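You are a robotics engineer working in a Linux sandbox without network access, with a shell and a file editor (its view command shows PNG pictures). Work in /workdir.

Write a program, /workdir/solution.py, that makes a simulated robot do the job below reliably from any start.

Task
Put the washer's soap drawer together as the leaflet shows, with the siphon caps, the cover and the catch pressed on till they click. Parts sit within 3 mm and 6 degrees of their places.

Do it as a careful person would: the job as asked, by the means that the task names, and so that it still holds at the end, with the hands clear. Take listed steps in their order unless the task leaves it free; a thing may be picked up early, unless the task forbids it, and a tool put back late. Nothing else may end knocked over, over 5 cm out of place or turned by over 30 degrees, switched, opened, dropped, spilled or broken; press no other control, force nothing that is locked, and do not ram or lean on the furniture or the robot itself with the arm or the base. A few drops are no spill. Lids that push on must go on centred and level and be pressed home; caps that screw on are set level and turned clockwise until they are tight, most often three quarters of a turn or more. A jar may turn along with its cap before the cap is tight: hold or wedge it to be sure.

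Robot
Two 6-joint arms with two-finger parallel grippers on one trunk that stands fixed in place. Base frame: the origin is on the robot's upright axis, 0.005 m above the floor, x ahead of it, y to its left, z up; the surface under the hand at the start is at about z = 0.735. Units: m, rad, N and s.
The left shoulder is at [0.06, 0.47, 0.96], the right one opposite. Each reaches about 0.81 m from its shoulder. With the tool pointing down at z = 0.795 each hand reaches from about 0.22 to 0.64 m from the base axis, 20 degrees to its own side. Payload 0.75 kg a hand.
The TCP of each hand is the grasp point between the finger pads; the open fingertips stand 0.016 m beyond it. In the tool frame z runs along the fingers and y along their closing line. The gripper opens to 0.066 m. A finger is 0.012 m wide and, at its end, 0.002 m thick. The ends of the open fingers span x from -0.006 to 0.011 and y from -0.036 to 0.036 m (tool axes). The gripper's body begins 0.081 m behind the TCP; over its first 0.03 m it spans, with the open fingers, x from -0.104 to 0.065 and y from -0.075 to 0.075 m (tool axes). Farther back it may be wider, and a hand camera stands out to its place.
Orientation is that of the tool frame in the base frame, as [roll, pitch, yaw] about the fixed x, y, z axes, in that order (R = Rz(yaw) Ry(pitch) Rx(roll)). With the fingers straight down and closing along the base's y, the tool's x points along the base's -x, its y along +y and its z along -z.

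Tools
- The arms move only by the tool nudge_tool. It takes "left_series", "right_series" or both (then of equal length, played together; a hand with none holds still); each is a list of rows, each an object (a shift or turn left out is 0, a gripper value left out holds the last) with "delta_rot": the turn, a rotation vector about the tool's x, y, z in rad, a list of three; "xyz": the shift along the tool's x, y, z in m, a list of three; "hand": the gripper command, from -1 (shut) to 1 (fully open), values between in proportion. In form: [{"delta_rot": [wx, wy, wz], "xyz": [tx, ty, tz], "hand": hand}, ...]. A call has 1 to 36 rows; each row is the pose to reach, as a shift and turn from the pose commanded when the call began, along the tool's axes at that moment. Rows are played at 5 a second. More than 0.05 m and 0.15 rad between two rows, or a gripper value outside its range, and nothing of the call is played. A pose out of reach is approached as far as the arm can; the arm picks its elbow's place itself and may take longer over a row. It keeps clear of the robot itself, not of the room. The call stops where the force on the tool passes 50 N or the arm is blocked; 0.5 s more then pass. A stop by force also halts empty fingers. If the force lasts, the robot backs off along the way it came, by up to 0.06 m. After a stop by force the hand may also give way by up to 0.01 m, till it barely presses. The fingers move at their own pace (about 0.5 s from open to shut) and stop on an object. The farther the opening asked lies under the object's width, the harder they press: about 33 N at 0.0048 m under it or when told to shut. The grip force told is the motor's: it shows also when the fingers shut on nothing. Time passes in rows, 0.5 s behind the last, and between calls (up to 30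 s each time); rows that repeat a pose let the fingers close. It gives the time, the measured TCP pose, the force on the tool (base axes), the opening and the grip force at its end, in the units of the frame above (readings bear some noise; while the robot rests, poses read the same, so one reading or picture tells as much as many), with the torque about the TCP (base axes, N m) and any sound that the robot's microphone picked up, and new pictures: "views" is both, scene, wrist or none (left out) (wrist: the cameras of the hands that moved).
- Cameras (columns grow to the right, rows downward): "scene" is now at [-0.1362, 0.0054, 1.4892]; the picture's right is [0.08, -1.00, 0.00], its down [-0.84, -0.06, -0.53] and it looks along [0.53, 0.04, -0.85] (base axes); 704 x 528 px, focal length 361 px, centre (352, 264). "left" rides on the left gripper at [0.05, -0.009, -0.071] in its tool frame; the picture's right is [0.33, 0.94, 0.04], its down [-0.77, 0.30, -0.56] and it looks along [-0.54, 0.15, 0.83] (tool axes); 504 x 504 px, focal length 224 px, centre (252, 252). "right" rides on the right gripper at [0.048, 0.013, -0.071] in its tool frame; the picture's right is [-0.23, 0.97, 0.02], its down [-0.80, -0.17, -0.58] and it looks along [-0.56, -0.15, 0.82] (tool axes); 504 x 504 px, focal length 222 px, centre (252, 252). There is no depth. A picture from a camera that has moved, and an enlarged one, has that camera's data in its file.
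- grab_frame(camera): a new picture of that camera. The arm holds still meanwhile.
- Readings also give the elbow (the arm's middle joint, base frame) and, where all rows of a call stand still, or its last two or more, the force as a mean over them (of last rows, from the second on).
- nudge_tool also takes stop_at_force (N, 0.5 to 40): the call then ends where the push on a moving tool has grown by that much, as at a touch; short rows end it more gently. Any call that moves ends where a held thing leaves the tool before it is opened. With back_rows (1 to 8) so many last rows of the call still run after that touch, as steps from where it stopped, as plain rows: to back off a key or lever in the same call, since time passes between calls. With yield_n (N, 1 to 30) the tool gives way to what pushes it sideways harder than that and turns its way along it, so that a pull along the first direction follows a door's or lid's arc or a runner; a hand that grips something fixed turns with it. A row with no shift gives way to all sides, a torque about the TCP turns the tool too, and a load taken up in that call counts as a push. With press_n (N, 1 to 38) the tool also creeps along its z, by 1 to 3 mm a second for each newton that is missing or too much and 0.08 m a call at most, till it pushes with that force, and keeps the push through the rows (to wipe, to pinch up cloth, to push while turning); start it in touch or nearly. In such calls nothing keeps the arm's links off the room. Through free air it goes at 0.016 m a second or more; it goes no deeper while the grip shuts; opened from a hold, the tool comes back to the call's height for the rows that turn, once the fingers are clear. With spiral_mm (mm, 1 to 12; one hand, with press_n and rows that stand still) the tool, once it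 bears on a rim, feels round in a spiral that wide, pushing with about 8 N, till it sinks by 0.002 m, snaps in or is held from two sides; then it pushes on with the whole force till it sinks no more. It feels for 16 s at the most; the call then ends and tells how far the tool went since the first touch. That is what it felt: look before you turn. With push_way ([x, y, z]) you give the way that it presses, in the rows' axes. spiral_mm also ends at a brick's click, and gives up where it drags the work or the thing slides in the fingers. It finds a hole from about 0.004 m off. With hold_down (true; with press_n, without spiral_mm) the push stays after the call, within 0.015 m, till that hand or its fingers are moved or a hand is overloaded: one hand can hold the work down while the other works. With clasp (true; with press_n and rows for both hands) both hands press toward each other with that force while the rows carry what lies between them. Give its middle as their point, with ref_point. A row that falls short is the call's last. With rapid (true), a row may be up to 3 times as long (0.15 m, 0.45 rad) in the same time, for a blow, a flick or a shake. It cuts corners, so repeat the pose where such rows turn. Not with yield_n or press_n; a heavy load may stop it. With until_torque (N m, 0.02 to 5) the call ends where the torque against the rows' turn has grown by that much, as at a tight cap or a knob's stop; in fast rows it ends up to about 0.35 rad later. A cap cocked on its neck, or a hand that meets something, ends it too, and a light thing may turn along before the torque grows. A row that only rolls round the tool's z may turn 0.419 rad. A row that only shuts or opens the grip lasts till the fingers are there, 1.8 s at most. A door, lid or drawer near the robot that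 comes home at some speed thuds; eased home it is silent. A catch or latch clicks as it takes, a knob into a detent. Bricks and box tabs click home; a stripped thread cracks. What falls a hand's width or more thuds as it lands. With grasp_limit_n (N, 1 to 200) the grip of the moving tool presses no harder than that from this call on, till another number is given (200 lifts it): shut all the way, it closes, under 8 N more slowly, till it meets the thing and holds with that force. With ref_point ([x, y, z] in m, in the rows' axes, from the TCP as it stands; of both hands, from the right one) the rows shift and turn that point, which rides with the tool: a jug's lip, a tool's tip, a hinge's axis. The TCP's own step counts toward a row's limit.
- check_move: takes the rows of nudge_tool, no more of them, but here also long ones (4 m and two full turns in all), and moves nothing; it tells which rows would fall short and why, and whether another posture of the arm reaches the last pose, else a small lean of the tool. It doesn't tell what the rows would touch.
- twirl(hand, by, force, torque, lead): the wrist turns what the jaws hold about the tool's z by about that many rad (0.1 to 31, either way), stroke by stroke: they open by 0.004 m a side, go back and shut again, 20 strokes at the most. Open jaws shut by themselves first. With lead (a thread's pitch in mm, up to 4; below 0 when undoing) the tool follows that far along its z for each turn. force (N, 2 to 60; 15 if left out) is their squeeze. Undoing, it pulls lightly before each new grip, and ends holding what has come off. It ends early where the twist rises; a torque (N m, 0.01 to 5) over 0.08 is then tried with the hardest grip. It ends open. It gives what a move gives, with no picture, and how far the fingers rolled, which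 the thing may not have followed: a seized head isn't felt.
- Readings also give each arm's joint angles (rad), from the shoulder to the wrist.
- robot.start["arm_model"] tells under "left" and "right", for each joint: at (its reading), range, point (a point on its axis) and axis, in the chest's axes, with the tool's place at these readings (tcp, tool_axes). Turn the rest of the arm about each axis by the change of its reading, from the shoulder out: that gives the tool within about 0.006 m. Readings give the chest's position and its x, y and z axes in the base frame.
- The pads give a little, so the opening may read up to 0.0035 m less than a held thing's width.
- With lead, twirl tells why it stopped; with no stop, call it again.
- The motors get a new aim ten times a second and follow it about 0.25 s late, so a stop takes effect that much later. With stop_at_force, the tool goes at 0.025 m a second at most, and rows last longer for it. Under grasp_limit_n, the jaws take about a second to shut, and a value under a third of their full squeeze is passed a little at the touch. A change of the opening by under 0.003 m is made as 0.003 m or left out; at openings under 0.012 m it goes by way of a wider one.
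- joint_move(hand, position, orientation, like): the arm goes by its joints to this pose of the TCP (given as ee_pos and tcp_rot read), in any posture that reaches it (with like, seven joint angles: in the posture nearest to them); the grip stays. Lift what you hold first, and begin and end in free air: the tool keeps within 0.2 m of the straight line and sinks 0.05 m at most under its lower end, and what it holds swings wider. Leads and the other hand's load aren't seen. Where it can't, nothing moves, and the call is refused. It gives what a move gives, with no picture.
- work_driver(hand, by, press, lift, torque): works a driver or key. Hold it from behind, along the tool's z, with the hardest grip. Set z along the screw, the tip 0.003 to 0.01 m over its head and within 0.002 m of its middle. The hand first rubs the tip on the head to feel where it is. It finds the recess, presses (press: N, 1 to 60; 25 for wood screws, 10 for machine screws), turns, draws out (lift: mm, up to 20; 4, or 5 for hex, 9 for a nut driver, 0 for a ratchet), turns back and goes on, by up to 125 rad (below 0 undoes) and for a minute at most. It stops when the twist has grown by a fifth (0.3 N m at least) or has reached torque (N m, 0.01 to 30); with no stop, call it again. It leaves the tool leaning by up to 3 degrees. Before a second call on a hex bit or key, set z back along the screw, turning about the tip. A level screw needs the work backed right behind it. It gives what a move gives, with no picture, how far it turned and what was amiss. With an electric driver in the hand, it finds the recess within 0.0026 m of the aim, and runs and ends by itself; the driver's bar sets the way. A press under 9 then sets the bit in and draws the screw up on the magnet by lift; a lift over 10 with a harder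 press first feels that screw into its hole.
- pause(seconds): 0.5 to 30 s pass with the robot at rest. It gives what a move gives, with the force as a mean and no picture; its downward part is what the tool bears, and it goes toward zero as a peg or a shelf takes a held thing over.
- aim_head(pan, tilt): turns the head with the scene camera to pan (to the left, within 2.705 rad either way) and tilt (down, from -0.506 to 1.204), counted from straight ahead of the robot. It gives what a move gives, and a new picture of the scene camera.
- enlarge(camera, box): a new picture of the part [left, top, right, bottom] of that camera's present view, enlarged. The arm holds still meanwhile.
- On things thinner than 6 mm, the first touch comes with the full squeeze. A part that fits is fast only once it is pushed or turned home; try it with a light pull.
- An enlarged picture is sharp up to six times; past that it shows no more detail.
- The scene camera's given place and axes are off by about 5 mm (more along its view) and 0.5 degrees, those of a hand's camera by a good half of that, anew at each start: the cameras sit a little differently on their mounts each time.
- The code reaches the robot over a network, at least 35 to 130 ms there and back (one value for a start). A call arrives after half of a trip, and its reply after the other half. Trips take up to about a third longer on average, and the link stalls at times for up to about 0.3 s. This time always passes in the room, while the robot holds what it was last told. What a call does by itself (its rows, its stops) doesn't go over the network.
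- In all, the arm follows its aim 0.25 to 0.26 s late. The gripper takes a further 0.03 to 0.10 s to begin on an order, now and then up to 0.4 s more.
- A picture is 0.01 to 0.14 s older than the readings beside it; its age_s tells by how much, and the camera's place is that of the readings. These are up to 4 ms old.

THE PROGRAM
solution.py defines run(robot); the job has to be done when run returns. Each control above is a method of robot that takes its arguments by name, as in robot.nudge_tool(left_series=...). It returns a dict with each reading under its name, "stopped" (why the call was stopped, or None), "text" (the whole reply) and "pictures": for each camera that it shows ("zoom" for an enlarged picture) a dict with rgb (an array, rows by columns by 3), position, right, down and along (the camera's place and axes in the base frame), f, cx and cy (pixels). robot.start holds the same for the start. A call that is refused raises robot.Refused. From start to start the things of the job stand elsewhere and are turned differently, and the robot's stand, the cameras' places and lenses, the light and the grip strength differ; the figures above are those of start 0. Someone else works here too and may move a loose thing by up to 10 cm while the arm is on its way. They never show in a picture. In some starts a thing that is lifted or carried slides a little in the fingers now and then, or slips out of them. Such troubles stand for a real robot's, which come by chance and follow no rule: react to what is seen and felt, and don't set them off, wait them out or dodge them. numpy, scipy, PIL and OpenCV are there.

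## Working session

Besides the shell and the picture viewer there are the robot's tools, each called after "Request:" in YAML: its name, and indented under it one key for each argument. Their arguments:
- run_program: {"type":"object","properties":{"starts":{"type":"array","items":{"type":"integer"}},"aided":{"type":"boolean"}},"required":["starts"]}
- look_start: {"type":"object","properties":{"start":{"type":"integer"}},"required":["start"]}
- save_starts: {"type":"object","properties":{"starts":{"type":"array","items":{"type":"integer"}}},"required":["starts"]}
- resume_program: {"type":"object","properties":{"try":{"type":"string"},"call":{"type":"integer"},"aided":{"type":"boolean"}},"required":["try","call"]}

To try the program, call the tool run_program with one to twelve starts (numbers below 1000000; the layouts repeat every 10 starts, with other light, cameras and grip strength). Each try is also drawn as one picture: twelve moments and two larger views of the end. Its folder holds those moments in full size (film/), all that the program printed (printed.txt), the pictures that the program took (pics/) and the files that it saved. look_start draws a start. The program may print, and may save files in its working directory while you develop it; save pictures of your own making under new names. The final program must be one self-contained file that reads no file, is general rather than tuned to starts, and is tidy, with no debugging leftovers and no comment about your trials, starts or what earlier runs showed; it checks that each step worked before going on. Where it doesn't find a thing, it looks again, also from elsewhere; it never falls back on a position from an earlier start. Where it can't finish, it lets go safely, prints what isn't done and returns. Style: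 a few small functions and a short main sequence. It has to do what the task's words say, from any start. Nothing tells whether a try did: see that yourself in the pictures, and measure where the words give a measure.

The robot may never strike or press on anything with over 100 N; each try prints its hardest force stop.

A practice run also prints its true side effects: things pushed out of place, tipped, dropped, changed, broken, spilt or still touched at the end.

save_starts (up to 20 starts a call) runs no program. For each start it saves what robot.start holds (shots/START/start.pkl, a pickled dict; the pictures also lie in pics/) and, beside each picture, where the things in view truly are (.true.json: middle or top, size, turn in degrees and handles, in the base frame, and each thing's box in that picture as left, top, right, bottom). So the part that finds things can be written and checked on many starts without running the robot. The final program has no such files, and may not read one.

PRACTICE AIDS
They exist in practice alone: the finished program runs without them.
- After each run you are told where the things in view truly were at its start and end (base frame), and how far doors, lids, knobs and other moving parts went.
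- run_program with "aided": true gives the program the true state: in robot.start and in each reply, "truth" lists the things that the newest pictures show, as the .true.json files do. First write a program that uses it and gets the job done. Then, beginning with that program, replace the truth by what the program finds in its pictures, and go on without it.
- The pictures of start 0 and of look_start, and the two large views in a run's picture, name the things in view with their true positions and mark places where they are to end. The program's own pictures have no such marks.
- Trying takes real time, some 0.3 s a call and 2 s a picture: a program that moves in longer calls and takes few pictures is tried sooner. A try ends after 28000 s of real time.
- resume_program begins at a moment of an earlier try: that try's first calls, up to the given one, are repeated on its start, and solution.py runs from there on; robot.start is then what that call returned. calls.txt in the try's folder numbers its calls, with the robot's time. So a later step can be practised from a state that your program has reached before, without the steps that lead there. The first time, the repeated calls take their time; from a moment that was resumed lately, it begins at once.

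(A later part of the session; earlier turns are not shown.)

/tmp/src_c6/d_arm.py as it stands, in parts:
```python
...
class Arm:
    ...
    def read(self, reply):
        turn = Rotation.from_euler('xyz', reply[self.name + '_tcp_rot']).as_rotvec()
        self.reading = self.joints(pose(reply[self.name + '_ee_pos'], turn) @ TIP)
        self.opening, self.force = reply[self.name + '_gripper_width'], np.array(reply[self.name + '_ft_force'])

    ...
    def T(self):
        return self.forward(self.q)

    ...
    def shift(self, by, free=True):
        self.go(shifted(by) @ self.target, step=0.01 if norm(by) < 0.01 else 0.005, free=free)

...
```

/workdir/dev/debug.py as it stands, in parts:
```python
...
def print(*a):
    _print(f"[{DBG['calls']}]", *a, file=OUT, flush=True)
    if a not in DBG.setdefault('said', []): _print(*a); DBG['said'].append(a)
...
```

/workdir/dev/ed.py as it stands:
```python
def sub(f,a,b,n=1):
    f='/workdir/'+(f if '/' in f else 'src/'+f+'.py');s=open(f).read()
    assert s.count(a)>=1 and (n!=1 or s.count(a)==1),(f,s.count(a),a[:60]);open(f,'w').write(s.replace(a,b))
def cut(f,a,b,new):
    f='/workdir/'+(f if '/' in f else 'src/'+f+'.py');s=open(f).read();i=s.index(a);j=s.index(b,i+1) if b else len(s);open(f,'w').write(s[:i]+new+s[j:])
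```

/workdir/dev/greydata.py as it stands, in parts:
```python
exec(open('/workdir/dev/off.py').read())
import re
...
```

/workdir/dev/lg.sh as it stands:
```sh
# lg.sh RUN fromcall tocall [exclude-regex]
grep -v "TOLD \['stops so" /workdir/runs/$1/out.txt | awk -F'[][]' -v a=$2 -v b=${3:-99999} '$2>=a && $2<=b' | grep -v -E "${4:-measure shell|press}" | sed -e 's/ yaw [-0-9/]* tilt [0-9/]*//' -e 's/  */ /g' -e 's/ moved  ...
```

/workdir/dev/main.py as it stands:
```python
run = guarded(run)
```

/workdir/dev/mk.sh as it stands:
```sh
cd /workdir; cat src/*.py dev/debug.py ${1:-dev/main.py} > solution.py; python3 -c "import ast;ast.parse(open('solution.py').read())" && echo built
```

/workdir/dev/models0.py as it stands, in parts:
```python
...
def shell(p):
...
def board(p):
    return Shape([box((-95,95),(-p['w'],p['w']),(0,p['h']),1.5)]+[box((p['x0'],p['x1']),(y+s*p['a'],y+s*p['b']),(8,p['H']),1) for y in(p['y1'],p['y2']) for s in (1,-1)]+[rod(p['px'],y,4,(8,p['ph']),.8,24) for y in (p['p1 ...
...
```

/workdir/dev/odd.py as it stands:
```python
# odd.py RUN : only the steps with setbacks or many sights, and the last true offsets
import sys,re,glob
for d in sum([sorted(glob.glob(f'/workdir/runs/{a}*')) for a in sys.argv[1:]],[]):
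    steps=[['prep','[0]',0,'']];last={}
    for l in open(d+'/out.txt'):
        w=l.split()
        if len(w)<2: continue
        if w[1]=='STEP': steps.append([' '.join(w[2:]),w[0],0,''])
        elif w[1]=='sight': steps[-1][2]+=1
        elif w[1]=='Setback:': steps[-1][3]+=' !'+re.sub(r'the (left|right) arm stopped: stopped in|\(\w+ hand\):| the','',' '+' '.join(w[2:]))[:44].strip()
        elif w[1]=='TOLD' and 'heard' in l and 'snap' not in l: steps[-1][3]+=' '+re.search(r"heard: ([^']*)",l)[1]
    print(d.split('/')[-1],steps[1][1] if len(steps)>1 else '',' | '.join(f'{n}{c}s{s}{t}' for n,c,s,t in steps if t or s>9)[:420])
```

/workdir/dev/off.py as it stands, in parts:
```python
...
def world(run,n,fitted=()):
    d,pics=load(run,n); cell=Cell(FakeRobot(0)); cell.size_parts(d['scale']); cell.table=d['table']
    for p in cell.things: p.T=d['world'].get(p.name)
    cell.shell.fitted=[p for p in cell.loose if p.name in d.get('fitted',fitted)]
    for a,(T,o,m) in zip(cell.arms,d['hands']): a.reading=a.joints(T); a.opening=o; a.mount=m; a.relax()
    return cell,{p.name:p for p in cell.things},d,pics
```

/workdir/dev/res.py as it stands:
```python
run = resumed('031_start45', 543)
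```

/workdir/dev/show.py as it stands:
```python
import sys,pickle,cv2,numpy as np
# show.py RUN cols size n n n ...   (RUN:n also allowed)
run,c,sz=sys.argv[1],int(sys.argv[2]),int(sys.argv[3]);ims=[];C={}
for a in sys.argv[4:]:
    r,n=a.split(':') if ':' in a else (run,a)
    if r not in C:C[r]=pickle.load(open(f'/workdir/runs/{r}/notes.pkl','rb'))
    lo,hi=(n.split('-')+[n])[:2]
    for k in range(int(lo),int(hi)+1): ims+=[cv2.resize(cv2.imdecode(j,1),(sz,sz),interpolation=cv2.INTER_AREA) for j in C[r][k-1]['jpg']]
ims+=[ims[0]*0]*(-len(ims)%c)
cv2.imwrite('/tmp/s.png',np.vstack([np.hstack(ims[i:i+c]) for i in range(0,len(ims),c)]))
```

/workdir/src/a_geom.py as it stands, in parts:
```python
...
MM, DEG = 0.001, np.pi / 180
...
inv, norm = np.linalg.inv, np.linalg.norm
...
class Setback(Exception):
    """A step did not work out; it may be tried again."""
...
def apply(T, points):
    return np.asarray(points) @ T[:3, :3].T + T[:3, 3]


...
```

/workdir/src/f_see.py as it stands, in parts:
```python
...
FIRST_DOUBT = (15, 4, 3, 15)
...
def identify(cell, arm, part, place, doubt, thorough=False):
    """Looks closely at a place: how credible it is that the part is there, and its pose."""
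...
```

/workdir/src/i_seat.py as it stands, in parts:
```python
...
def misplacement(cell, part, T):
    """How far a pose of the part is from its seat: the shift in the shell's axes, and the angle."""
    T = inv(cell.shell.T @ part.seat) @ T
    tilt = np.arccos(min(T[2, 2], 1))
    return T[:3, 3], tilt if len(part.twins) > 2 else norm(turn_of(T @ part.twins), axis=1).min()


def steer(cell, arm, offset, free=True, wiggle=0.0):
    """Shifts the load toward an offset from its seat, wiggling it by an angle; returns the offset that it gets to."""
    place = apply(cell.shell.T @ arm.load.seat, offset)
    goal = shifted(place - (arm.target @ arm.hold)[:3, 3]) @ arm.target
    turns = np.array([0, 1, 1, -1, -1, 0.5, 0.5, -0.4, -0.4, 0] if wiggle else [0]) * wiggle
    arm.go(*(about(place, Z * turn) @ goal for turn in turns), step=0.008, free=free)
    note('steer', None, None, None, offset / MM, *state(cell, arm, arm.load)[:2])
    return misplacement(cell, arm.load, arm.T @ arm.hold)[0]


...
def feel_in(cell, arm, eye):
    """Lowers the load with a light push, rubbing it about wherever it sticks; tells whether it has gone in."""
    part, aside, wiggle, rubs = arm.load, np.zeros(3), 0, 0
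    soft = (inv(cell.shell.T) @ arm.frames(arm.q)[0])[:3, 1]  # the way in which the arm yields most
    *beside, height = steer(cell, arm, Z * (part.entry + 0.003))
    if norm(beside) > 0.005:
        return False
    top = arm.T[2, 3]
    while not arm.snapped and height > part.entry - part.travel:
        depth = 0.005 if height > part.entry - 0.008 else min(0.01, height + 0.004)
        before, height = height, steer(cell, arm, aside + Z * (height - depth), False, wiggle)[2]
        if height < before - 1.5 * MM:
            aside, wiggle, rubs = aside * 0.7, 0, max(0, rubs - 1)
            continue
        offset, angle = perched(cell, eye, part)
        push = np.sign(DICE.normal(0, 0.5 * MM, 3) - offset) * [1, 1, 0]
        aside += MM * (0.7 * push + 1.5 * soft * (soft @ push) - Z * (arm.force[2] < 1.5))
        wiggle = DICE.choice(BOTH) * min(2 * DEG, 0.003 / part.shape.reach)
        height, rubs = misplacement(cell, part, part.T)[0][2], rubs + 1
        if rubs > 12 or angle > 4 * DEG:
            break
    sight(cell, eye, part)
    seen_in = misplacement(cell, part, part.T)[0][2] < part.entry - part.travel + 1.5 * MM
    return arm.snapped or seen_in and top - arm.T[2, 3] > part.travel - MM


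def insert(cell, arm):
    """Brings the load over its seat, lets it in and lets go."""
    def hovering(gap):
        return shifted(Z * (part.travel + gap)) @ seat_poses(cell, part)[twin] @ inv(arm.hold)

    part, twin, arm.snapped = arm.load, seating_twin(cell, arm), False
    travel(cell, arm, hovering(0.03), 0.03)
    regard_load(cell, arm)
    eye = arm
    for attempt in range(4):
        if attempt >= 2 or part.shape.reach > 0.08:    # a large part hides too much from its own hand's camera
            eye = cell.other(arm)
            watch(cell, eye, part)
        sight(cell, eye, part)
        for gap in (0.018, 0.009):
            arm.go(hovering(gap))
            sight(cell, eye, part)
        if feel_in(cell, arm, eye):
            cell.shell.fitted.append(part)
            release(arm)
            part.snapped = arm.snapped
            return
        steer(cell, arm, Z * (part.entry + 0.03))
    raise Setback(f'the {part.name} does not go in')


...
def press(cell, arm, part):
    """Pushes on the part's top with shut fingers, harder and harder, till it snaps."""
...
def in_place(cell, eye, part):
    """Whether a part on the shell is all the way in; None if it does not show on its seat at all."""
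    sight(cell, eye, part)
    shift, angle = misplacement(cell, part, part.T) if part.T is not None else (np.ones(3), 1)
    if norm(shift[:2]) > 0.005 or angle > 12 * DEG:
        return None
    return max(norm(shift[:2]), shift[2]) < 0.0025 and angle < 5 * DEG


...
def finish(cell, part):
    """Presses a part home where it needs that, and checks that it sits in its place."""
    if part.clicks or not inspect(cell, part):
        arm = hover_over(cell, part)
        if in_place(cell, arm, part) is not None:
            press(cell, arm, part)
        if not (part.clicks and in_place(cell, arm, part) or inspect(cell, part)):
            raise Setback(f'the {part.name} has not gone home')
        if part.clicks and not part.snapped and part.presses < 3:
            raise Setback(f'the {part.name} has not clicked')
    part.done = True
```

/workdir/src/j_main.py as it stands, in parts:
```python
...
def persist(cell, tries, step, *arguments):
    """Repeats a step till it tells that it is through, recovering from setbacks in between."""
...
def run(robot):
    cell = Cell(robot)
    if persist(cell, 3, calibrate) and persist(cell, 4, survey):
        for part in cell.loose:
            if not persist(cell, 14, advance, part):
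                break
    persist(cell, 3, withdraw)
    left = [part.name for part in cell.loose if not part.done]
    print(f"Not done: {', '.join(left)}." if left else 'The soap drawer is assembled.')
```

```bash
cd /workdir && python3 - <<'E'
import sys; sys.path.insert(0,'/workdir/dev')
from ed import sub, cut
sub('i_seat', "def steer(", '''def cocked(cell, part):
    """Whether a part at its seat is tilted so much that one side of it has caught on the rim."""
    return misplacement(cell, part, part.T)[1] * part.shape.reach > 0.006


def steer(''')
sub('i_seat', "    return arm.snapped or seen_in and top - arm.T[2, 3] > part.travel - MM\n", "    return arm.snapped or seen_in and not cocked(cell, part) and top - arm.T[2, 3] > part.travel - MM\n")
sub('i_seat', "    return max(norm(shift[:2]), shift[2]) < 0.0025 and angle < 5 * DEG\n", "    return bool(max(norm(shift[:2]), shift[2]) < 0.0025 and angle < 5 * DEG)\n")
sub('i_seat', """        if in_place(cell, arm, part) is not None:
            press(cell, arm, part)
""", """        verdict = in_place(cell, arm, part)
        if verdict is False and not part.snapped and (cocked(cell, part) or part.presses >= 2):
            cell.shell.fitted.remove(part)
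            raise Setback(f'the {part.name} is jammed and has to be put in anew')
        if verdict is not None:
            press(cell, arm, part)
""")
sub('i_seat', "            part.snapped = arm.snapped\n", "            part.snapped, part.presses = arm.snapped, 0\n")
sub('j_main', "persist(cell, 14,", "persist(cell, 18,")
E
W=110 sh dev/lg.sh 043_start89 474 492 "measure shell|station|sight|measure catch"; W=110 sh dev/lg.sh 043_start82 526 535 "measure shell|station|sight|measure catch"; W=130 sh dev/lg.sh 043_start89 91 102 "measure shell|station";  W=130 sh dev/lg.sh 043_start87 117 129 "measure shell|station"
```

```text
[474] STEP front
[474] plan front right 0.742 4 [(4, 0, 0.4, 15, [0.53, -0.34]), (4, 0, 0.4, 15, [0.48, -0.15])]
[477] #158 measure front 0.58/111 err[-84 -547 15]
[477] #159 measure front 0.49/112 err[-93 -559 2]
[477] Setback: the front does not lie as planned.
[477] STEP front
[477] plan front right 1.4 4 [(6, 0, 0.7, 5, [0.54, -0.26]), (6, 0, 0.7, 0, [0.48, -0.15])]
[480] #160 measure front 0.40/186 err[-78 -543 14]
[480] #161 measure front 0.28/183 err[-90 -555 2]
[480] Setback: the front is not where it was.
[480] STEP front
[484] #162 identify front 0.30/239 err[-88 -633 19] 0.263 
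[485] #163 identify front 0.40/103 err[317 -989 3] 0.323 
[489] #164 identify front 0.52/178 err[252 -993 0] 0.519 
[489] #165 identify front 0.20/162 err[160 -976 77] 0.154 anyhow
[492] #166 identify front 0.36/169 err[-92 -656 4] 0.343 
[492] #167 identify front 0.62/164 err[-65 -671 9] 0.562 anyhow
[492] fetch front right 10 19.9 0.16 [-1.14 -9.39 73.17] 18.8
[528] #176 measure front 0.73/112 err[-1 3 -5]
[528] #177 measure front 0.53/175 err[-12 1 -4]
[530] #178 measure front 0.50/95 err[-1 3 -5]
[530] #179 measure front 0.50/115 err[-13 3 -3]
[530] Setback: the front is not where it was.
[531] STEP front
[91] STEP rear cap
[91] plan rear cap right 13.6 136 [(24, 0, 5.1, 17, [0.64, -0.13]), (24, 0, 1.2, 9, [0.26, -0.25]), (3, 0, 1.3, 39, [0.26, -0.25])
[95] #34 measure rear cap 0.86/106 err[4 7 1]
[97] #35 measure rear cap 0.85/103 err[4 7 1]
[102] Setback: the rear cap does not let the fingers get around it.
[117] STEP rear cap
[117] fetch rear cap right 6980 2.41e-06 5.77 [0.6 6.09 24.15] 48.3
[124] #44 measure rear cap 0.78/105 err[0 6 -2]
[126] #45 measure rear cap 0.70/104 err[0 6 -2]
[129] Setback: the rear cap does not let the fingers get around it.
```

```bash
cd /workdir && grep -E "identify front" runs/043_start89/out.txt | head -5 | sed -e 's/  */ /g'| cut -c1-100; n=$(grep -E "identify front" runs/043_start89/out.txt | awk -F'[][]' '$2<80' | tail -1 | sed -E 's/.*#([0-9]+) .*/\1/'); python3 dev/show.py 043_start89 6 230 $n 158 167 043_start82:176 043_start82:178 35
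```

```text
[52] #19 identify front 0.86/69 err[ 0 -2 1] yaw 7/7 tilt 0/0 0.365 
[53] #20 identify front 0.28/87 err[ -22 -658 0] yaw -85/7 tilt 4/0 0.14 
[69] #27 identify front 0.65/174 err[-102 -626 10] yaw -100/7 tilt 1/0 0.653 
[72] #29 identify front cap 0.74/119 err[4 8 0] yaw -126/-48 tilt 85/85 0.74 
[484] #162 identify front 0.30/239 err[ -88 -633 19] yaw 80/7 tilt 2/0 0.263 
```

View /tmp/s.png

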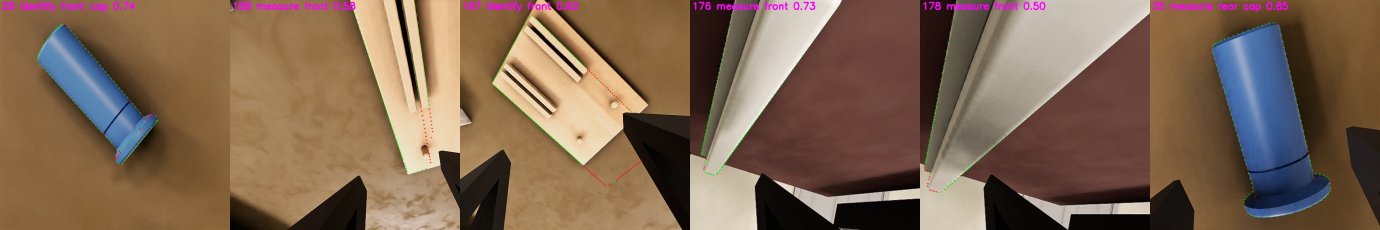

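```bash
cd /workdir && grep -E "identify board" runs/043_start89/out.txt | head -5 | sed -e 's/  */ /g'| cut -c1-100; python3 - <<'E'
import sys; sys.path.insert(0,'/workdir/dev')
from ed import sub, cut
sub('f_see', "alike = (part.colour, 'white' if part.colour == 'grey' else None)", "alike = (part.colour, {'grey': 'white', 'white': 'wood'}.get(part.colour))")
E
cat > /tmp/id.py <<'E'
exec(open('/workdir/dev/off.py').read())
class A:
    def close_up(s,*a): return s.pic
for n in (27,167):
    cell,P,d,pics=world('043_start89',n); a=A(); a.pic=pics[0]; P['front'].T=None
    print(cell.board.T is not None, identify(cell,a,P['front'],apply(d['T'],P['front'].shape.middle),FIRST_DOUBT,n>100)[0])
E
python3 /tmp/id.py; W=130 sh dev/lg.sh 043_start89 102 122 "measure shell|station" | head -12
```

```text
[68] #26 identify board 0.73/401 err[4 9 1] yaw -100/-100 tilt 1/0 0.735 
True 0
True 0
[102] Setback: the rear cap does not let the fingers get around it.
[103] STEP rear cap
[107] #36 identify rear cap 0.84/113 err[4 6 0] 0.845 
[107] fetch rear cap right 26 2.26e-06 1.91 [-1.34 -0.77 26.1] 18.8
[110] #37 measure rear cap 0.80/106 err[3 6 0]
[112] #38 measure rear cap 0.80/108 err[3 6 0]
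[117] at grasp rear cap [0.83 -0.3 -0.62]
[118] closed rear cap 17.4 27.8
[120] #39 measure rear cap 0.79/74 err[3 6 0]
```

```bash
cd /workdir && echo "run = resumed('043_start85', 286)" > dev/res.py; sh dev/mk.sh dev/res.py
```

```text
built
```

Request:
resume_program:
  try: "043_start85"
  call: 286
  aided: true

```text
start 85: the program ran to its end; ended at 934 s after 266 calls; force stops 0; side effects: none; picture: runs/044_start85/film.png
truly, at the start (base frame, m): soap drawer shell middle [0.5, -0.073, 0.772], turned 68.0 degrees; liquid gate middle [0.338, -0.315, 0.786], turned -85.0 degrees; powder comb middle [0.414, -0.303, 0.786], turned 96.0 degrees; drawer front middle [0.528, 0.296, 0.782], turned 83.0 degrees; siphon cap middle [0.593, -0.258, 0.754], turned 6.0 degrees; siphon cap middle [0.592, -0.413, 0.754], turned -38.0 degrees; softener cover middle [0.565, 0.096, 0.756], turned -108.0 degrees; drawer catch middle [0.633, -0.168, 0.75], turned 170.0 degrees; slotted board middle [0.39, -0.343, 0.756], turned -84.0 degrees
truly, at the end (base frame, m): soap drawer shell middle [0.352, -0.056, 0.772], turned 159.0 degrees; liquid gate middle [0.366, -0.112, 0.781], turned -21.0 degrees; powder comb middle [0.393, -0.04, 0.781], turned -21.0 degrees; drawer front middle [0.392, 0.046, 0.782], turned 159.0 degrees; siphon cap middle [0.336, 0.004, 0.771], turned 147.0 degrees; softener cover middle [0.318, -0.042, 0.805], turned 159.0 degrees; drawer catch middle [0.346, -0.161, 0.8], turned -21.0 degrees; slotted board middle [0.389, -0.343, 0.756], turned -84.0 degrees
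Setback: the cover is jammed and has to be put in anew.
Setback: the front does not lie as planned.
The soap drawer is assembled.
```

```bash
cd /workdir && sh dev/final.sh && sh dev/mk.sh
```

```text
undefined set()
unused {'run', '_', '__init__'}
unused attrs set()
lines 1742 long []
built
```

Request:
run_program:
  starts: [90,91,92,93,94,95,96,97,98,99,181,183]
  aided: true

```text
start 90: the program ran to its end; ended at 873 s after 504 calls; force stops 0; side effects: none; picture: runs/045_start90/film.png
truly, at the start (base frame, m): soap drawer shell middle [0.507, 0.119, 0.765], turned 96.0 degrees; liquid gate middle [0.471, -0.077, 0.779], turned 112.0 degrees; powder comb middle [0.505, -0.062, 0.779], turned 121.0 degrees; drawer front middle [0.574, 0.392, 0.774], turned -178.0 degrees; siphon cap middle [0.617, -0.295, 0.746], turned -67.0 degrees; siphon cap middle [0.704, -0.253, 0.746], turned -24.0 degrees; softener cover middle [0.507, 0.27, 0.748], turned -92.0 degrees; drawer catch middle [0.611, -0.035, 0.741], turned 48.0 degrees; slotted board middle [0.512, -0.101, 0.748], turned -68.0 degrees
truly, at the end (base frame, m): soap drawer shell middle [0.325, 0.051, 0.765], turned 156.0 degrees; liquid gate middle [0.335, -0.006, 0.773], turned 156.0 degrees; powder comb middle [0.366, 0.066, 0.773], turned 156.0 degrees; drawer front middle [0.37, 0.153, 0.774], turned 156.0 degrees; siphon cap middle [0.271, 0.022, 0.763], turned -93.0 degrees; siphon cap middle [0.311, 0.113, 0.763], turned -151.0 degrees; softener cover middle [0.291, 0.068, 0.798], turned 157.0 degrees; drawer catch middle [0.314, -0.055, 0.793], turned 157.0 degrees
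The soap drawer is assembled.

start 91: the program ran to its end; ended at 922 s after 524 calls; force stops 0; side effects: none; picture: runs/045_start91/film.png
truly, at the start (base frame, m): soap drawer shell middle [0.475, -0.082, 0.766], turned 92.0 degrees; liquid gate middle [0.443, -0.232, 0.782], turned 91.0 degrees; powder comb middle [0.47, -0.258, 0.782], turned 85.0 degrees; drawer front middle [0.577, 0.315, 0.777], turned 89.0 degrees; siphon cap middle [0.489, -0.435, 0.745], turned 119.0 degrees; siphon cap middle [0.663, -0.321, 0.745], turned 35.0 degrees; softener cover middle [0.474, 0.117, 0.747], turned -111.0 degrees; drawer catch middle [0.578, -0.259, 0.741], turned -49.0 degrees; slotted board middle [0.46, -0.296, 0.747], turned -90.0 degrees
truly, at the end (base frame, m): soap drawer shell middle [0.323, -0.053, 0.766], turned 92.0 degrees; liquid gate middle [0.271, -0.091, 0.776], turned 92.0 degrees; powder comb middle [0.357, -0.088, 0.776], turned -88.0 degrees; drawer front middle [0.446, -0.05, 0.777], turned 92.0 degrees; siphon cap middle [0.269, -0.014, 0.764], turned -80.0 degrees; softener cover middle [0.323, -0.012, 0.803], turned -89.0 degrees; drawer catch middle [0.212, -0.092, 0.797], turned -89.0 degrees; slotted board middle [0.46, -0.296, 0.747], turned -90.0 degrees
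The soap drawer is assembled.

start 92: the program ran to its end; ended at 969 s after 539 calls; force stops 0; side effects: none; picture: runs/045_start92/film.png
truly, at the start (base frame, m): soap drawer shell middle [0.482, -0.026, 0.774], turned 94.0 degrees; liquid gate middle [0.409, -0.236, 0.79], turned 85.0 degrees; powder comb middle [0.469, -0.249, 0.79], turned 89.0 degrees; drawer front middle [0.67, 0.178, 0.785], turned -97.0 degrees; siphon cap middle [0.611, -0.353, 0.752], turned -87.0 degrees; siphon cap middle [0.511, -0.321, 0.761], turned 88.0 degrees; softener cover middle [0.406, 0.126, 0.755], turned 95.0 degrees; drawer catch middle [0.644, -0.123, 0.748], turned -175.0 degrees; slotted board middle [0.455, -0.291, 0.755], turned -93.0 degrees
truly, at the end (base frame, m): soap drawer shell middle [0.348, -0.047, 0.774], turned 94.0 degrees; liquid gate middle [0.297, -0.087, 0.784], turned 94.0 degrees; powder comb middle [0.385, -0.082, 0.784], turned -86.0 degrees; drawer front middle [0.474, -0.038, 0.785], turned 94.0 degrees; siphon cap middle [0.403, -0.001, 0.772], turned -96.0 degrees; siphon cap middle [0.291, -0.009, 0.772], turned -87.0 degrees; softener cover middle [0.347, -0.005, 0.812], turned 94.0 degrees; drawer catch middle [0.236, -0.092, 0.805], turned -86.0 degrees; slotted board middle [0.455, -0.291, 0.755], turned -93.0 degrees
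Setback: the catch does not lie as planned.
Setback: the catch is not where it was.
The soap drawer is assembled.

start 93: the program ran to its end; ended at 1011 s after 581 calls; force stops 0; side effects: none; picture: runs/045_start93/film.png
truly, at the start (base frame, m): soap drawer shell middle [0.419, 0.102, 0.766], turned -81.0 degrees; liquid gate middle [0.459, -0.048, 0.782], turned 109.0 degrees; powder comb middle [0.418, -0.072, 0.782], turned 96.0 degrees; drawer front middle [0.597, 0.518, 0.776], turned 18.0 degrees; siphon cap middle [0.715, -0.211, 0.745], turned -53.0 degrees; siphon cap middle [0.402, -0.293, 0.745], turned 7.0 degrees; softener cover middle [0.661, 0.262, 0.747], turned 73.0 degrees; drawer catch middle [0.533, -0.277, 0.74], turned 113.0 degrees; slotted board middle [0.454, -0.111, 0.747], turned -84.0 degrees
truly, at the end (base frame, m): soap drawer shell middle [0.418, 0.101, 0.766], turned -80.0 degrees; liquid gate middle [0.465, 0.146, 0.775], turned 100.0 degrees; powder comb middle [0.38, 0.13, 0.775], turned -80.0 degrees; drawer front middle [0.296, 0.08, 0.776], turned -80.0 degrees; siphon cap middle [0.369, 0.05, 0.764], turned 180.0 degrees; softener cover middle [0.424, 0.06, 0.803], turned 100.0 degrees; drawer catch middle [0.524, 0.156, 0.797], turned -80.0 degrees
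Setback: the comb is not on its seat.
Setback: the catch does not lie as planned.
The soap drawer is assembled.

start 94: the program ran to its end; ended at 972 s after 563 calls; force stops 0; side effects: none; picture: runs/045_start94/film.png
truly, at the start (base frame, m): soap drawer shell middle [0.421, 0.024, 0.778], turned 88.0 degrees; liquid gate middle [0.431, -0.17, 0.793], turned 108.0 degrees; powder comb middle [0.471, -0.147, 0.793], turned 115.0 degrees; drawer front middle [0.602, 0.305, 0.788], turned 108.0 degrees; siphon cap middle [0.406, -0.263, 0.762], turned -103.0 degrees; siphon cap middle [0.427, -0.067, 0.757], turned -101.0 degrees; softener cover middle [0.457, 0.323, 0.76], turned -30.0 degrees; drawer catch middle [0.607, -0.111, 0.753], turned 102.0 degrees; slotted board middle [0.46, -0.197, 0.76], turned -65.0 degrees
truly, at the end (base frame, m): soap drawer shell middle [0.354, 0.053, 0.778], turned 146.0 degrees; liquid gate middle [0.355, -0.009, 0.787], turned 146.0 degrees; powder comb middle [0.402, 0.06, 0.787], turned 146.0 degrees; drawer front middle [0.422, 0.151, 0.788], turned 145.0 degrees; siphon cap middle [0.352, 0.121, 0.776], turned -52.0 degrees; siphon cap middle [0.292, 0.033, 0.776], turned 123.0 degrees; softener cover middle [0.322, 0.077, 0.814], turned -34.0 degrees; drawer catch middle [0.322, -0.057, 0.808], turned 146.0 degrees; slotted board middle [0.46, -0.197, 0.76], turned -65.0 degrees
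Setback: the shell is not where it was.
The soap drawer is assembled.

start 95: the program ran to its end; ended at 885 s after 523 calls; force stops 0; side effects: none; picture: runs/045_start95/film.png
truly, at the start (base frame, m): soap drawer shell middle [0.5, -0.073, 0.772], turned 68.0 degrees; liquid gate middle [0.338, -0.315, 0.786], turned -85.0 degrees; powder comb middle [0.413, -0.303, 0.786], turned 96.0 degrees; drawer front middle [0.528, 0.296, 0.782], turned 83.0 degrees; siphon cap middle [0.591, -0.251, 0.754], turned 12.0 degrees; siphon cap middle [0.583, -0.416, 0.754], turned -20.0 degrees; softener cover middle [0.565, 0.095, 0.756], turned -108.0 degrees; drawer catch middle [0.633, -0.168, 0.75], turned 170.0 degrees; slotted board middle [0.389, -0.343, 0.756], turned -84.0 degrees
truly, at the end (base frame, m): soap drawer shell middle [0.357, -0.056, 0.772], turned 157.0 degrees; liquid gate middle [0.368, -0.112, 0.781], turned -23.0 degrees; powder comb middle [0.397, -0.041, 0.781], turned -23.0 degrees; drawer front middle [0.4, 0.044, 0.782], turned 157.0 degrees; siphon cap middle [0.343, 0.004, 0.771], turned 165.0 degrees; softener cover middle [0.324, -0.04, 0.805], turned 157.0 degrees; drawer catch middle [0.347, -0.16, 0.8], turned -23.0 degrees; slotted board middle [0.389, -0.343, 0.756], turned -84.0 degrees
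Setback: the front does not lie as planned.
The soap drawer is assembled.

start 96: the program ran to its end; ended at 1088 s after 602 calls; force stops 0; side effects: none; picture: runs/045_start96/film.png
truly, at the start (base frame, m): soap drawer shell middle [0.486, -0.012, 0.762], turned -1.0 degrees; liquid gate middle [0.456, -0.308, 0.777], turned 98.0 degrees; powder comb middle [0.494, -0.285, 0.777], turned 87.0 degrees; drawer front middle [0.665, 0.259, 0.772], turned 77.0 degrees; siphon cap middle [0.389, -0.335, 0.743], turned -124.0 degrees; siphon cap middle [0.592, -0.284, 0.743], turned -153.0 degrees; softener cover middle [0.49, 0.295, 0.745], turned 138.0 degrees; drawer catch middle [0.502, -0.447, 0.738], turned -171.0 degrees; slotted board middle [0.5, -0.325, 0.745], turned -83.0 degrees
truly, at the end (base frame, m): soap drawer shell middle [0.347, -0.072, 0.762], turned 29.0 degrees; liquid gate middle [0.295, -0.044, 0.771], turned 29.0 degrees; powder comb middle [0.333, -0.114, 0.771], turned -151.0 degrees; drawer front middle [0.402, -0.17, 0.772], turned 29.0 degrees; softener cover middle [0.381, -0.055, 0.796], turned 28.0 degrees; drawer catch middle [0.268, 0.003, 0.79], turned 30.0 degrees; slotted board middle [0.5, -0.325, 0.745], turned -83.0 degrees
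Setback: the front is not where it was.
The soap drawer is assembled.

start 97: the program ran to its end; ended at 1127 s after 646 calls; force stops 0; side effects: none; picture: runs/045_start97/film.png
truly, at the start (base frame, m): soap drawer shell middle [0.549, -0.011, 0.781], turned 69.0 degrees; liquid gate middle [0.544, -0.208, 0.796], turned 44.0 degrees; powder comb middle [0.58, -0.233, 0.796], turned 33.0 degrees; drawer front middle [0.464, 0.357, 0.791], turned 150.0 degrees; siphon cap middle [0.576, -0.364, 0.76], turned 83.0 degrees; siphon cap middle [0.655, -0.175, 0.76], turned 32.0 degrees; softener cover middle [0.401, 0.153, 0.762], turned 93.0 degrees; drawer catch middle [0.599, 0.19, 0.755], turned 114.0 degrees; slotted board middle [0.536, -0.259, 0.762], turned -136.0 degrees
truly, at the end (base frame, m): soap drawer shell middle [0.352, -0.026, 0.781], turned 96.0 degrees; liquid gate middle [0.304, -0.068, 0.79], turned 96.0 degrees; powder comb middle [0.389, -0.059, 0.79], turned 96.0 degrees; drawer front middle [0.474, -0.013, 0.791], turned 96.0 degrees; siphon cap middle [0.403, 0.021, 0.779], turned 143.0 degrees; siphon cap middle [0.295, 0.009, 0.779], turned -127.0 degrees; softener cover middle [0.349, 0.015, 0.817], turned -84.0 degrees; drawer catch middle [0.245, -0.074, 0.811], turned 96.0 degrees; slotted board middle [0.536, -0.259, 0.762], turned -136.0 degrees
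The soap drawer is assembled.

start 98: the program ran to its end; ended at 941 s after 533 calls; force stops 0; side effects: none; picture: runs/045_start98/film.png
truly, at the start (base frame, m): soap drawer shell middle [0.548, 0.033, 0.771], turned 95.0 degrees; liquid gate middle [0.484, -0.208, 0.786], turned 101.0 degrees; powder comb middle [0.523, -0.202, 0.786], turned 99.0 degrees; drawer front middle [0.432, 0.297, 0.781], turned 15.0 degrees; siphon cap middle [0.579, -0.093, 0.749], turned 52.0 degrees; siphon cap middle [0.419, -0.274, 0.749], turned 167.0 degrees; softener cover middle [0.522, 0.171, 0.751], turned -84.0 degrees; drawer catch middle [0.398, -0.222, 0.745], turned 129.0 degrees; slotted board middle [0.524, -0.244, 0.751], turned -79.0 degrees; leaflet middle [0.806, 0.087, 0.868], turned -90.0 degrees
truly, at the end (base frame, m): soap drawer shell middle [0.322, 0.002, 0.771], turned 96.0 degrees; liquid gate middle [0.273, -0.04, 0.78], turned -84.0 degrees; powder comb middle [0.359, -0.031, 0.78], turned 96.0 degrees; drawer front middle [0.445, 0.013, 0.781], turned 95.0 degrees; siphon cap middle [0.265, 0.038, 0.768], turned -65.0 degrees; softener cover middle [0.319, 0.044, 0.808], turned -85.0 degrees; drawer catch middle [0.213, -0.045, 0.801], turned -84.0 degrees; slotted board middle [0.523, -0.244, 0.751], turned -79.0 degrees
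Setback: the catch does not lie as planned.
Setback: the catch is not where it was.
The soap drawer is assembled.

start 99: the program ran to its end; ended at 962 s after 567 calls; force stops 0; side effects: none; picture: runs/045_start99/film.png
truly, at the start (base frame, m): soap drawer shell middle [0.438, -0.07, 0.774], turned 91.0 degrees; liquid gate middle [0.544, -0.312, 0.789], turned 80.0 degrees; powder comb middle [0.605, -0.323, 0.789], turned 80.0 degrees; drawer front middle [0.624, 0.291, 0.784], turned 7.0 degrees; siphon cap middle [0.634, -0.16, 0.753], turned 34.0 degrees; siphon cap middle [0.422, -0.461, 0.753], turned -54.0 degrees; softener cover middle [0.444, 0.092, 0.755], turned -92.0 degrees; drawer catch middle [0.598, -0.022, 0.748], turned -81.0 degrees; slotted board middle [0.567, -0.358, 0.755], turned -100.0 degrees
truly, at the end (base frame, m): soap drawer shell middle [0.343, -0.102, 0.774], turned 94.0 degrees; liquid gate middle [0.293, -0.142, 0.783], turned -86.0 degrees; powder comb middle [0.379, -0.135, 0.783], turned 94.0 degrees; drawer front middle [0.464, -0.093, 0.784], turned 94.0 degrees; siphon cap middle [0.287, -0.065, 0.772], turned -78.0 degrees; siphon cap middle [0.395, -0.057, 0.772], turned -55.0 degrees; softener cover middle [0.341, -0.061, 0.81], turned -86.0 degrees; drawer catch middle [0.234, -0.146, 0.804], turned -85.0 degrees; slotted board middle [0.566, -0.358, 0.755], turned -100.0 degrees
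Setback: the shell is not where it was.
The soap drawer is assembled.

start 181: the program ran to its end; ended at 949 s after 551 calls; force stops 0; side effects: none; picture: runs/045_start181/film.png
truly, at the start (base frame, m): soap drawer shell middle [0.475, -0.082, 0.766], turned 92.0 degrees; liquid gate middle [0.443, -0.232, 0.782], turned 91.0 degrees; powder comb middle [0.47, -0.258, 0.782], turned 85.0 degrees; drawer front middle [0.577, 0.315, 0.777], turned 89.0 degrees; siphon cap middle [0.495, -0.425, 0.745], turned -97.0 degrees; siphon cap middle [0.666, -0.329, 0.745], turned 35.0 degrees; softener cover middle [0.474, 0.117, 0.747], turned -111.0 degrees; drawer catch middle [0.578, -0.259, 0.741], turned -49.0 degrees; slotted board middle [0.46, -0.296, 0.747], turned -90.0 degrees
truly, at the end (base frame, m): soap drawer shell middle [0.329, -0.049, 0.766], turned 93.0 degrees; liquid gate middle [0.277, -0.087, 0.776], turned 93.0 degrees; powder comb middle [0.363, -0.082, 0.776], turned -87.0 degrees; drawer front middle [0.452, -0.044, 0.777], turned 93.0 degrees; siphon cap middle [0.274, -0.01, 0.764], turned 174.0 degrees; siphon cap middle [0.383, -0.005, 0.764], turned -101.0 degrees; softener cover middle [0.328, -0.008, 0.803], turned -87.0 degrees; drawer catch middle [0.218, -0.09, 0.797], turned -88.0 degrees; slotted board middle [0.46, -0.296, 0.747], turned -90.0 degrees
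Setback: the catch does not lie as planned.
Setback: the catch is not where it was.
The soap drawer is assembled.

start 183: the program ran to its end; ended at 844 s after 480 calls; force stops 0; side effects: none; picture: runs/045_start183/film.png
truly, at the start (base frame, m): soap drawer shell middle [0.419, 0.102, 0.766], turned -81.0 degrees; liquid gate middle [0.459, -0.048, 0.782], turned 109.0 degrees; powder comb middle [0.418, -0.072, 0.782], turned 96.0 degrees; drawer front middle [0.597, 0.518, 0.776], turned 18.0 degrees; siphon cap middle [0.724, -0.206, 0.745], turned -52.0 degrees; siphon cap middle [0.402, -0.295, 0.745], turned 25.0 degrees; softener cover middle [0.661, 0.262, 0.747], turned 73.0 degrees; drawer catch middle [0.533, -0.277, 0.74], turned 113.0 degrees; slotted board middle [0.454, -0.111, 0.747], turned -84.0 degrees
truly, at the end (base frame, m): soap drawer shell middle [0.416, 0.103, 0.766], turned -81.0 degrees; liquid gate middle [0.463, 0.147, 0.775], turned 99.0 degrees; powder comb middle [0.377, 0.133, 0.775], turned 99.0 degrees; drawer front middle [0.294, 0.082, 0.776], turned -81.0 degrees; softener cover middle [0.421, 0.062, 0.803], turned 99.0 degrees; drawer catch middle [0.522, 0.157, 0.797], turned -80.0 degrees
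The soap drawer is assembled.
```

```bash
cd /workdir && python3 dev/odd.py 045 | cut -c1-260 | grep -E "\|| s[0-9]|!"; for r in 92 98 181; do grep -B9 -m2 "Setback: the catch" runs/045_start$r/out.txt | grep -E "measure catch|Setback" | sed -e 's/  */ /g' -e 's/moved.*//' | cut -c1-80 | tail -14; done
```

```text
045_start181 [73] catch[380]s0 !catch does not lie as planned. | catch[385]s0 !catch is not where it was. | catch[438]s10
045_start92 [88] catch[385]s0 !catch does not lie as planned. | catch[389]s0 !catch is not where it was.
045_start93 [107] comb[263]s10 | comb[320]s2 !comb is not on its seat. | catch[413]s0 !catch does not lie as planned. | catch[418]s0 !catch does not lie as planned. | catch[422]s0 !catch does not lie as planned. | catch[426]s0 !catch does not lie as planned.
045_start94 [107] rear cap[107]s0 !shell is not where it was.
045_start95 [107] front[463]s0 !front does not lie as planned.
045_start96 [97] front[490]s0 !front is not where it was.
045_start98 [82] catch[367]s0 !catch does not lie as planned. | catch[373]s0 !catch is not where it was. | catch[379]s0 !catch does not lie as planned.
045_start99 [83] rear cap[83]s0 !shell is not where it was. | front[488]s11
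[388] #124 measure catch 0.52/159 err[ 9 6 -11] yaw 19/-175 tilt 90/90 
[388] #125 measure catch 0.27/211 err[ 10 9 -10] yaw -82/-175 tilt 174/90 
[388] #126 measure catch 0.27/162 err[-1 4 0] yaw -8/-175 tilt 92/90 
[388] #127 measure catch 0.25/146 err[ 6 8 -3] yaw 95/-175 tilt 9/90 
[388] Setback: the catch does not lie as planned.
[392] #128 measure catch 0.41/155 err[ 1 5 -1] yaw 145/-175 tilt 87/90 
[392] #129 measure catch 0.34/171 err[ 6 8 11] yaw -83/-175 tilt 171/90 
[392] #130 measure catch 0.28/164 err[ 4 5 -4] yaw -83/-175 tilt 94/90 
[392] #131 measure catch 0.25/149 err[ 7 9 -3] yaw 97/-175 tilt 3/90 
[392] Setback: the catch is not where it was.
[372] #129 measure catch 0.52/126 err[-3 -7 -3] yaw 133/129 tilt 17/90 
[372] #130 measure catch 0.22/156 err[ -2 -10 -3] yaw -117/129 tilt 96/90 
[372] #131 measure catch 0.33/200 err[-4 -8 -5] yaw -48/129 tilt 164/90 
[372] #132 measure catch 0.26/152 err[-1 -9 -1] yaw 61/129 tilt 84/90 
[372] Setback: the catch does not lie as planned.
[376] #133 measure catch 0.58/111 err[-2 -6 2] yaw 133/129 tilt 19/90 
[376] #134 measure catch 0.31/145 err[ 2 -8 8] yaw -117/129 tilt 97/90 
[376] #135 measure catch 0.44/184 err[-2 -7 5] yaw -47/129 tilt 154/90 
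[376] #136 measure catch 0.33/137 err[ 1 -8 5] yaw 69/129 tilt 82/90 
[378] #137 measure catch 0.41/120 err[-4 -9 -4] yaw 134/129 tilt 24/90 
[378] #138 measure catch 0.21/152 err[-1 -9 1] yaw -112/129 tilt 100/90 
[378] #139 measure catch 0.28/176 err[-3 -7 0] yaw -46/129 tilt 156/90 
[378] #140 measure catch 0.27/152 err[-1 -9 1] yaw 65/129 tilt 81/90 
[378] Setback: the catch is not where it was.
[384] #127 measure catch 0.46/96 err[ 3 8 -2] yaw -136/-49 tilt 70/90 
[384] #128 measure catch 0.22/207 err[0 5 5] yaw 41/-49 tilt 179/90 
[384] #129 measure catch 0.15/214 err[-1 4 5] yaw 66/-49 tilt 92/90 
[384] #130 measure catch 0.20/175 err[0 5 6] yaw -139/-49 tilt 2/90 
[384] Setback: the catch does not lie as planned.
[388] #131 measure catch 0.19/144 err[1 9 8] yaw -132/-49 tilt 70/90 
[388] #132 measure catch 0.22/218 err[ 1 9 11] yaw 39/-49 tilt 162/90 
[388] #133 measure catch 0.13/223 err[2 9 8] yaw 47/-49 tilt 111/90 
[388] #134 measure catch 0.25/182 err[2 9 8] yaw -142/-49 tilt 20/90 
[388] Setback: the catch is not where it was.
```

```bash
cd /workdir && ls && cat dev/final.sh && wc -l src/*.py && ls runs 2>/dev/null | tail -5
```

```text
dev
mont.py
pics
runs
shots
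solution.py
src
start0
cd /workdir; cat src/*.py | grep -v -E "^\s*note\(" > solution.py
python3 - <<'P'
import ast, builtins
s=open('/workdir/solution.py').read(); t=ast.parse(s)
loads={n.id for n in ast.walk(t) if isinstance(n,ast.Name) and isinstance(n.ctx,ast.Load)}
attrs={n.attr for n in ast.walk(t) if isinstance(n,ast.Attribute) and isinstance(n.ctx,ast.Load)}
stores={n.id for n in ast.walk(t) if isinstance(n,ast.Name) and isinstance(n.ctx,ast.Store)}|{n.name for n in ast.walk(t) if isinstance(n,(ast.FunctionDef,ast.ClassDef,ast.ExceptHandler))}|{n.arg for n in ast.walk(t) if isinstance(n,ast.arg)}|{(n.asname or n.name) for n in ast.walk(t) if isinstance(n,ast.alias)}
print('undefined',loads-stores-set(dir(builtins))); print('unused',stores-loads-attrs)
print('unused attrs',{n.attr for n in ast.walk(t) if isinstance(n,ast.Attribute) and isinstance(n.ctx,ast.Store)}-attrs)
for f in ast.walk(t):
    if isinstance(f,ast.FunctionDef):
        l={n.id for n in ast.walk(f) if isinstance(n,ast.Name) and isinstance(n.ctx,ast.Load)}
        st={n.id for n in ast.walk(f) if isinstance(n,ast.Name) and isinstance(n.ctx,ast.Store)}|{n.arg for n in ast.walk(f) if isinstance(n,ast.arg)}
        if st-l-{'_'}: print(f.name,st-l)
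print('lines',s.count('\n'),'long',[i+1 for i,l in enumerate(s.split('\n')) if len(l)>120])
P
  213 src/a_geom.py
  165 src/b_parts.py
  173 src/c_fit.py
  185 src/d_arm.py
  120 src/e_cell.py
  238 src/f_see.py
  255 src/g_plan.py
  152 src/h_handle.py
  191 src/i_seat.py
   66 src/j_main.py
 1758 total
045_start95
045_start96
045_start97
045_start98
045_start99
```

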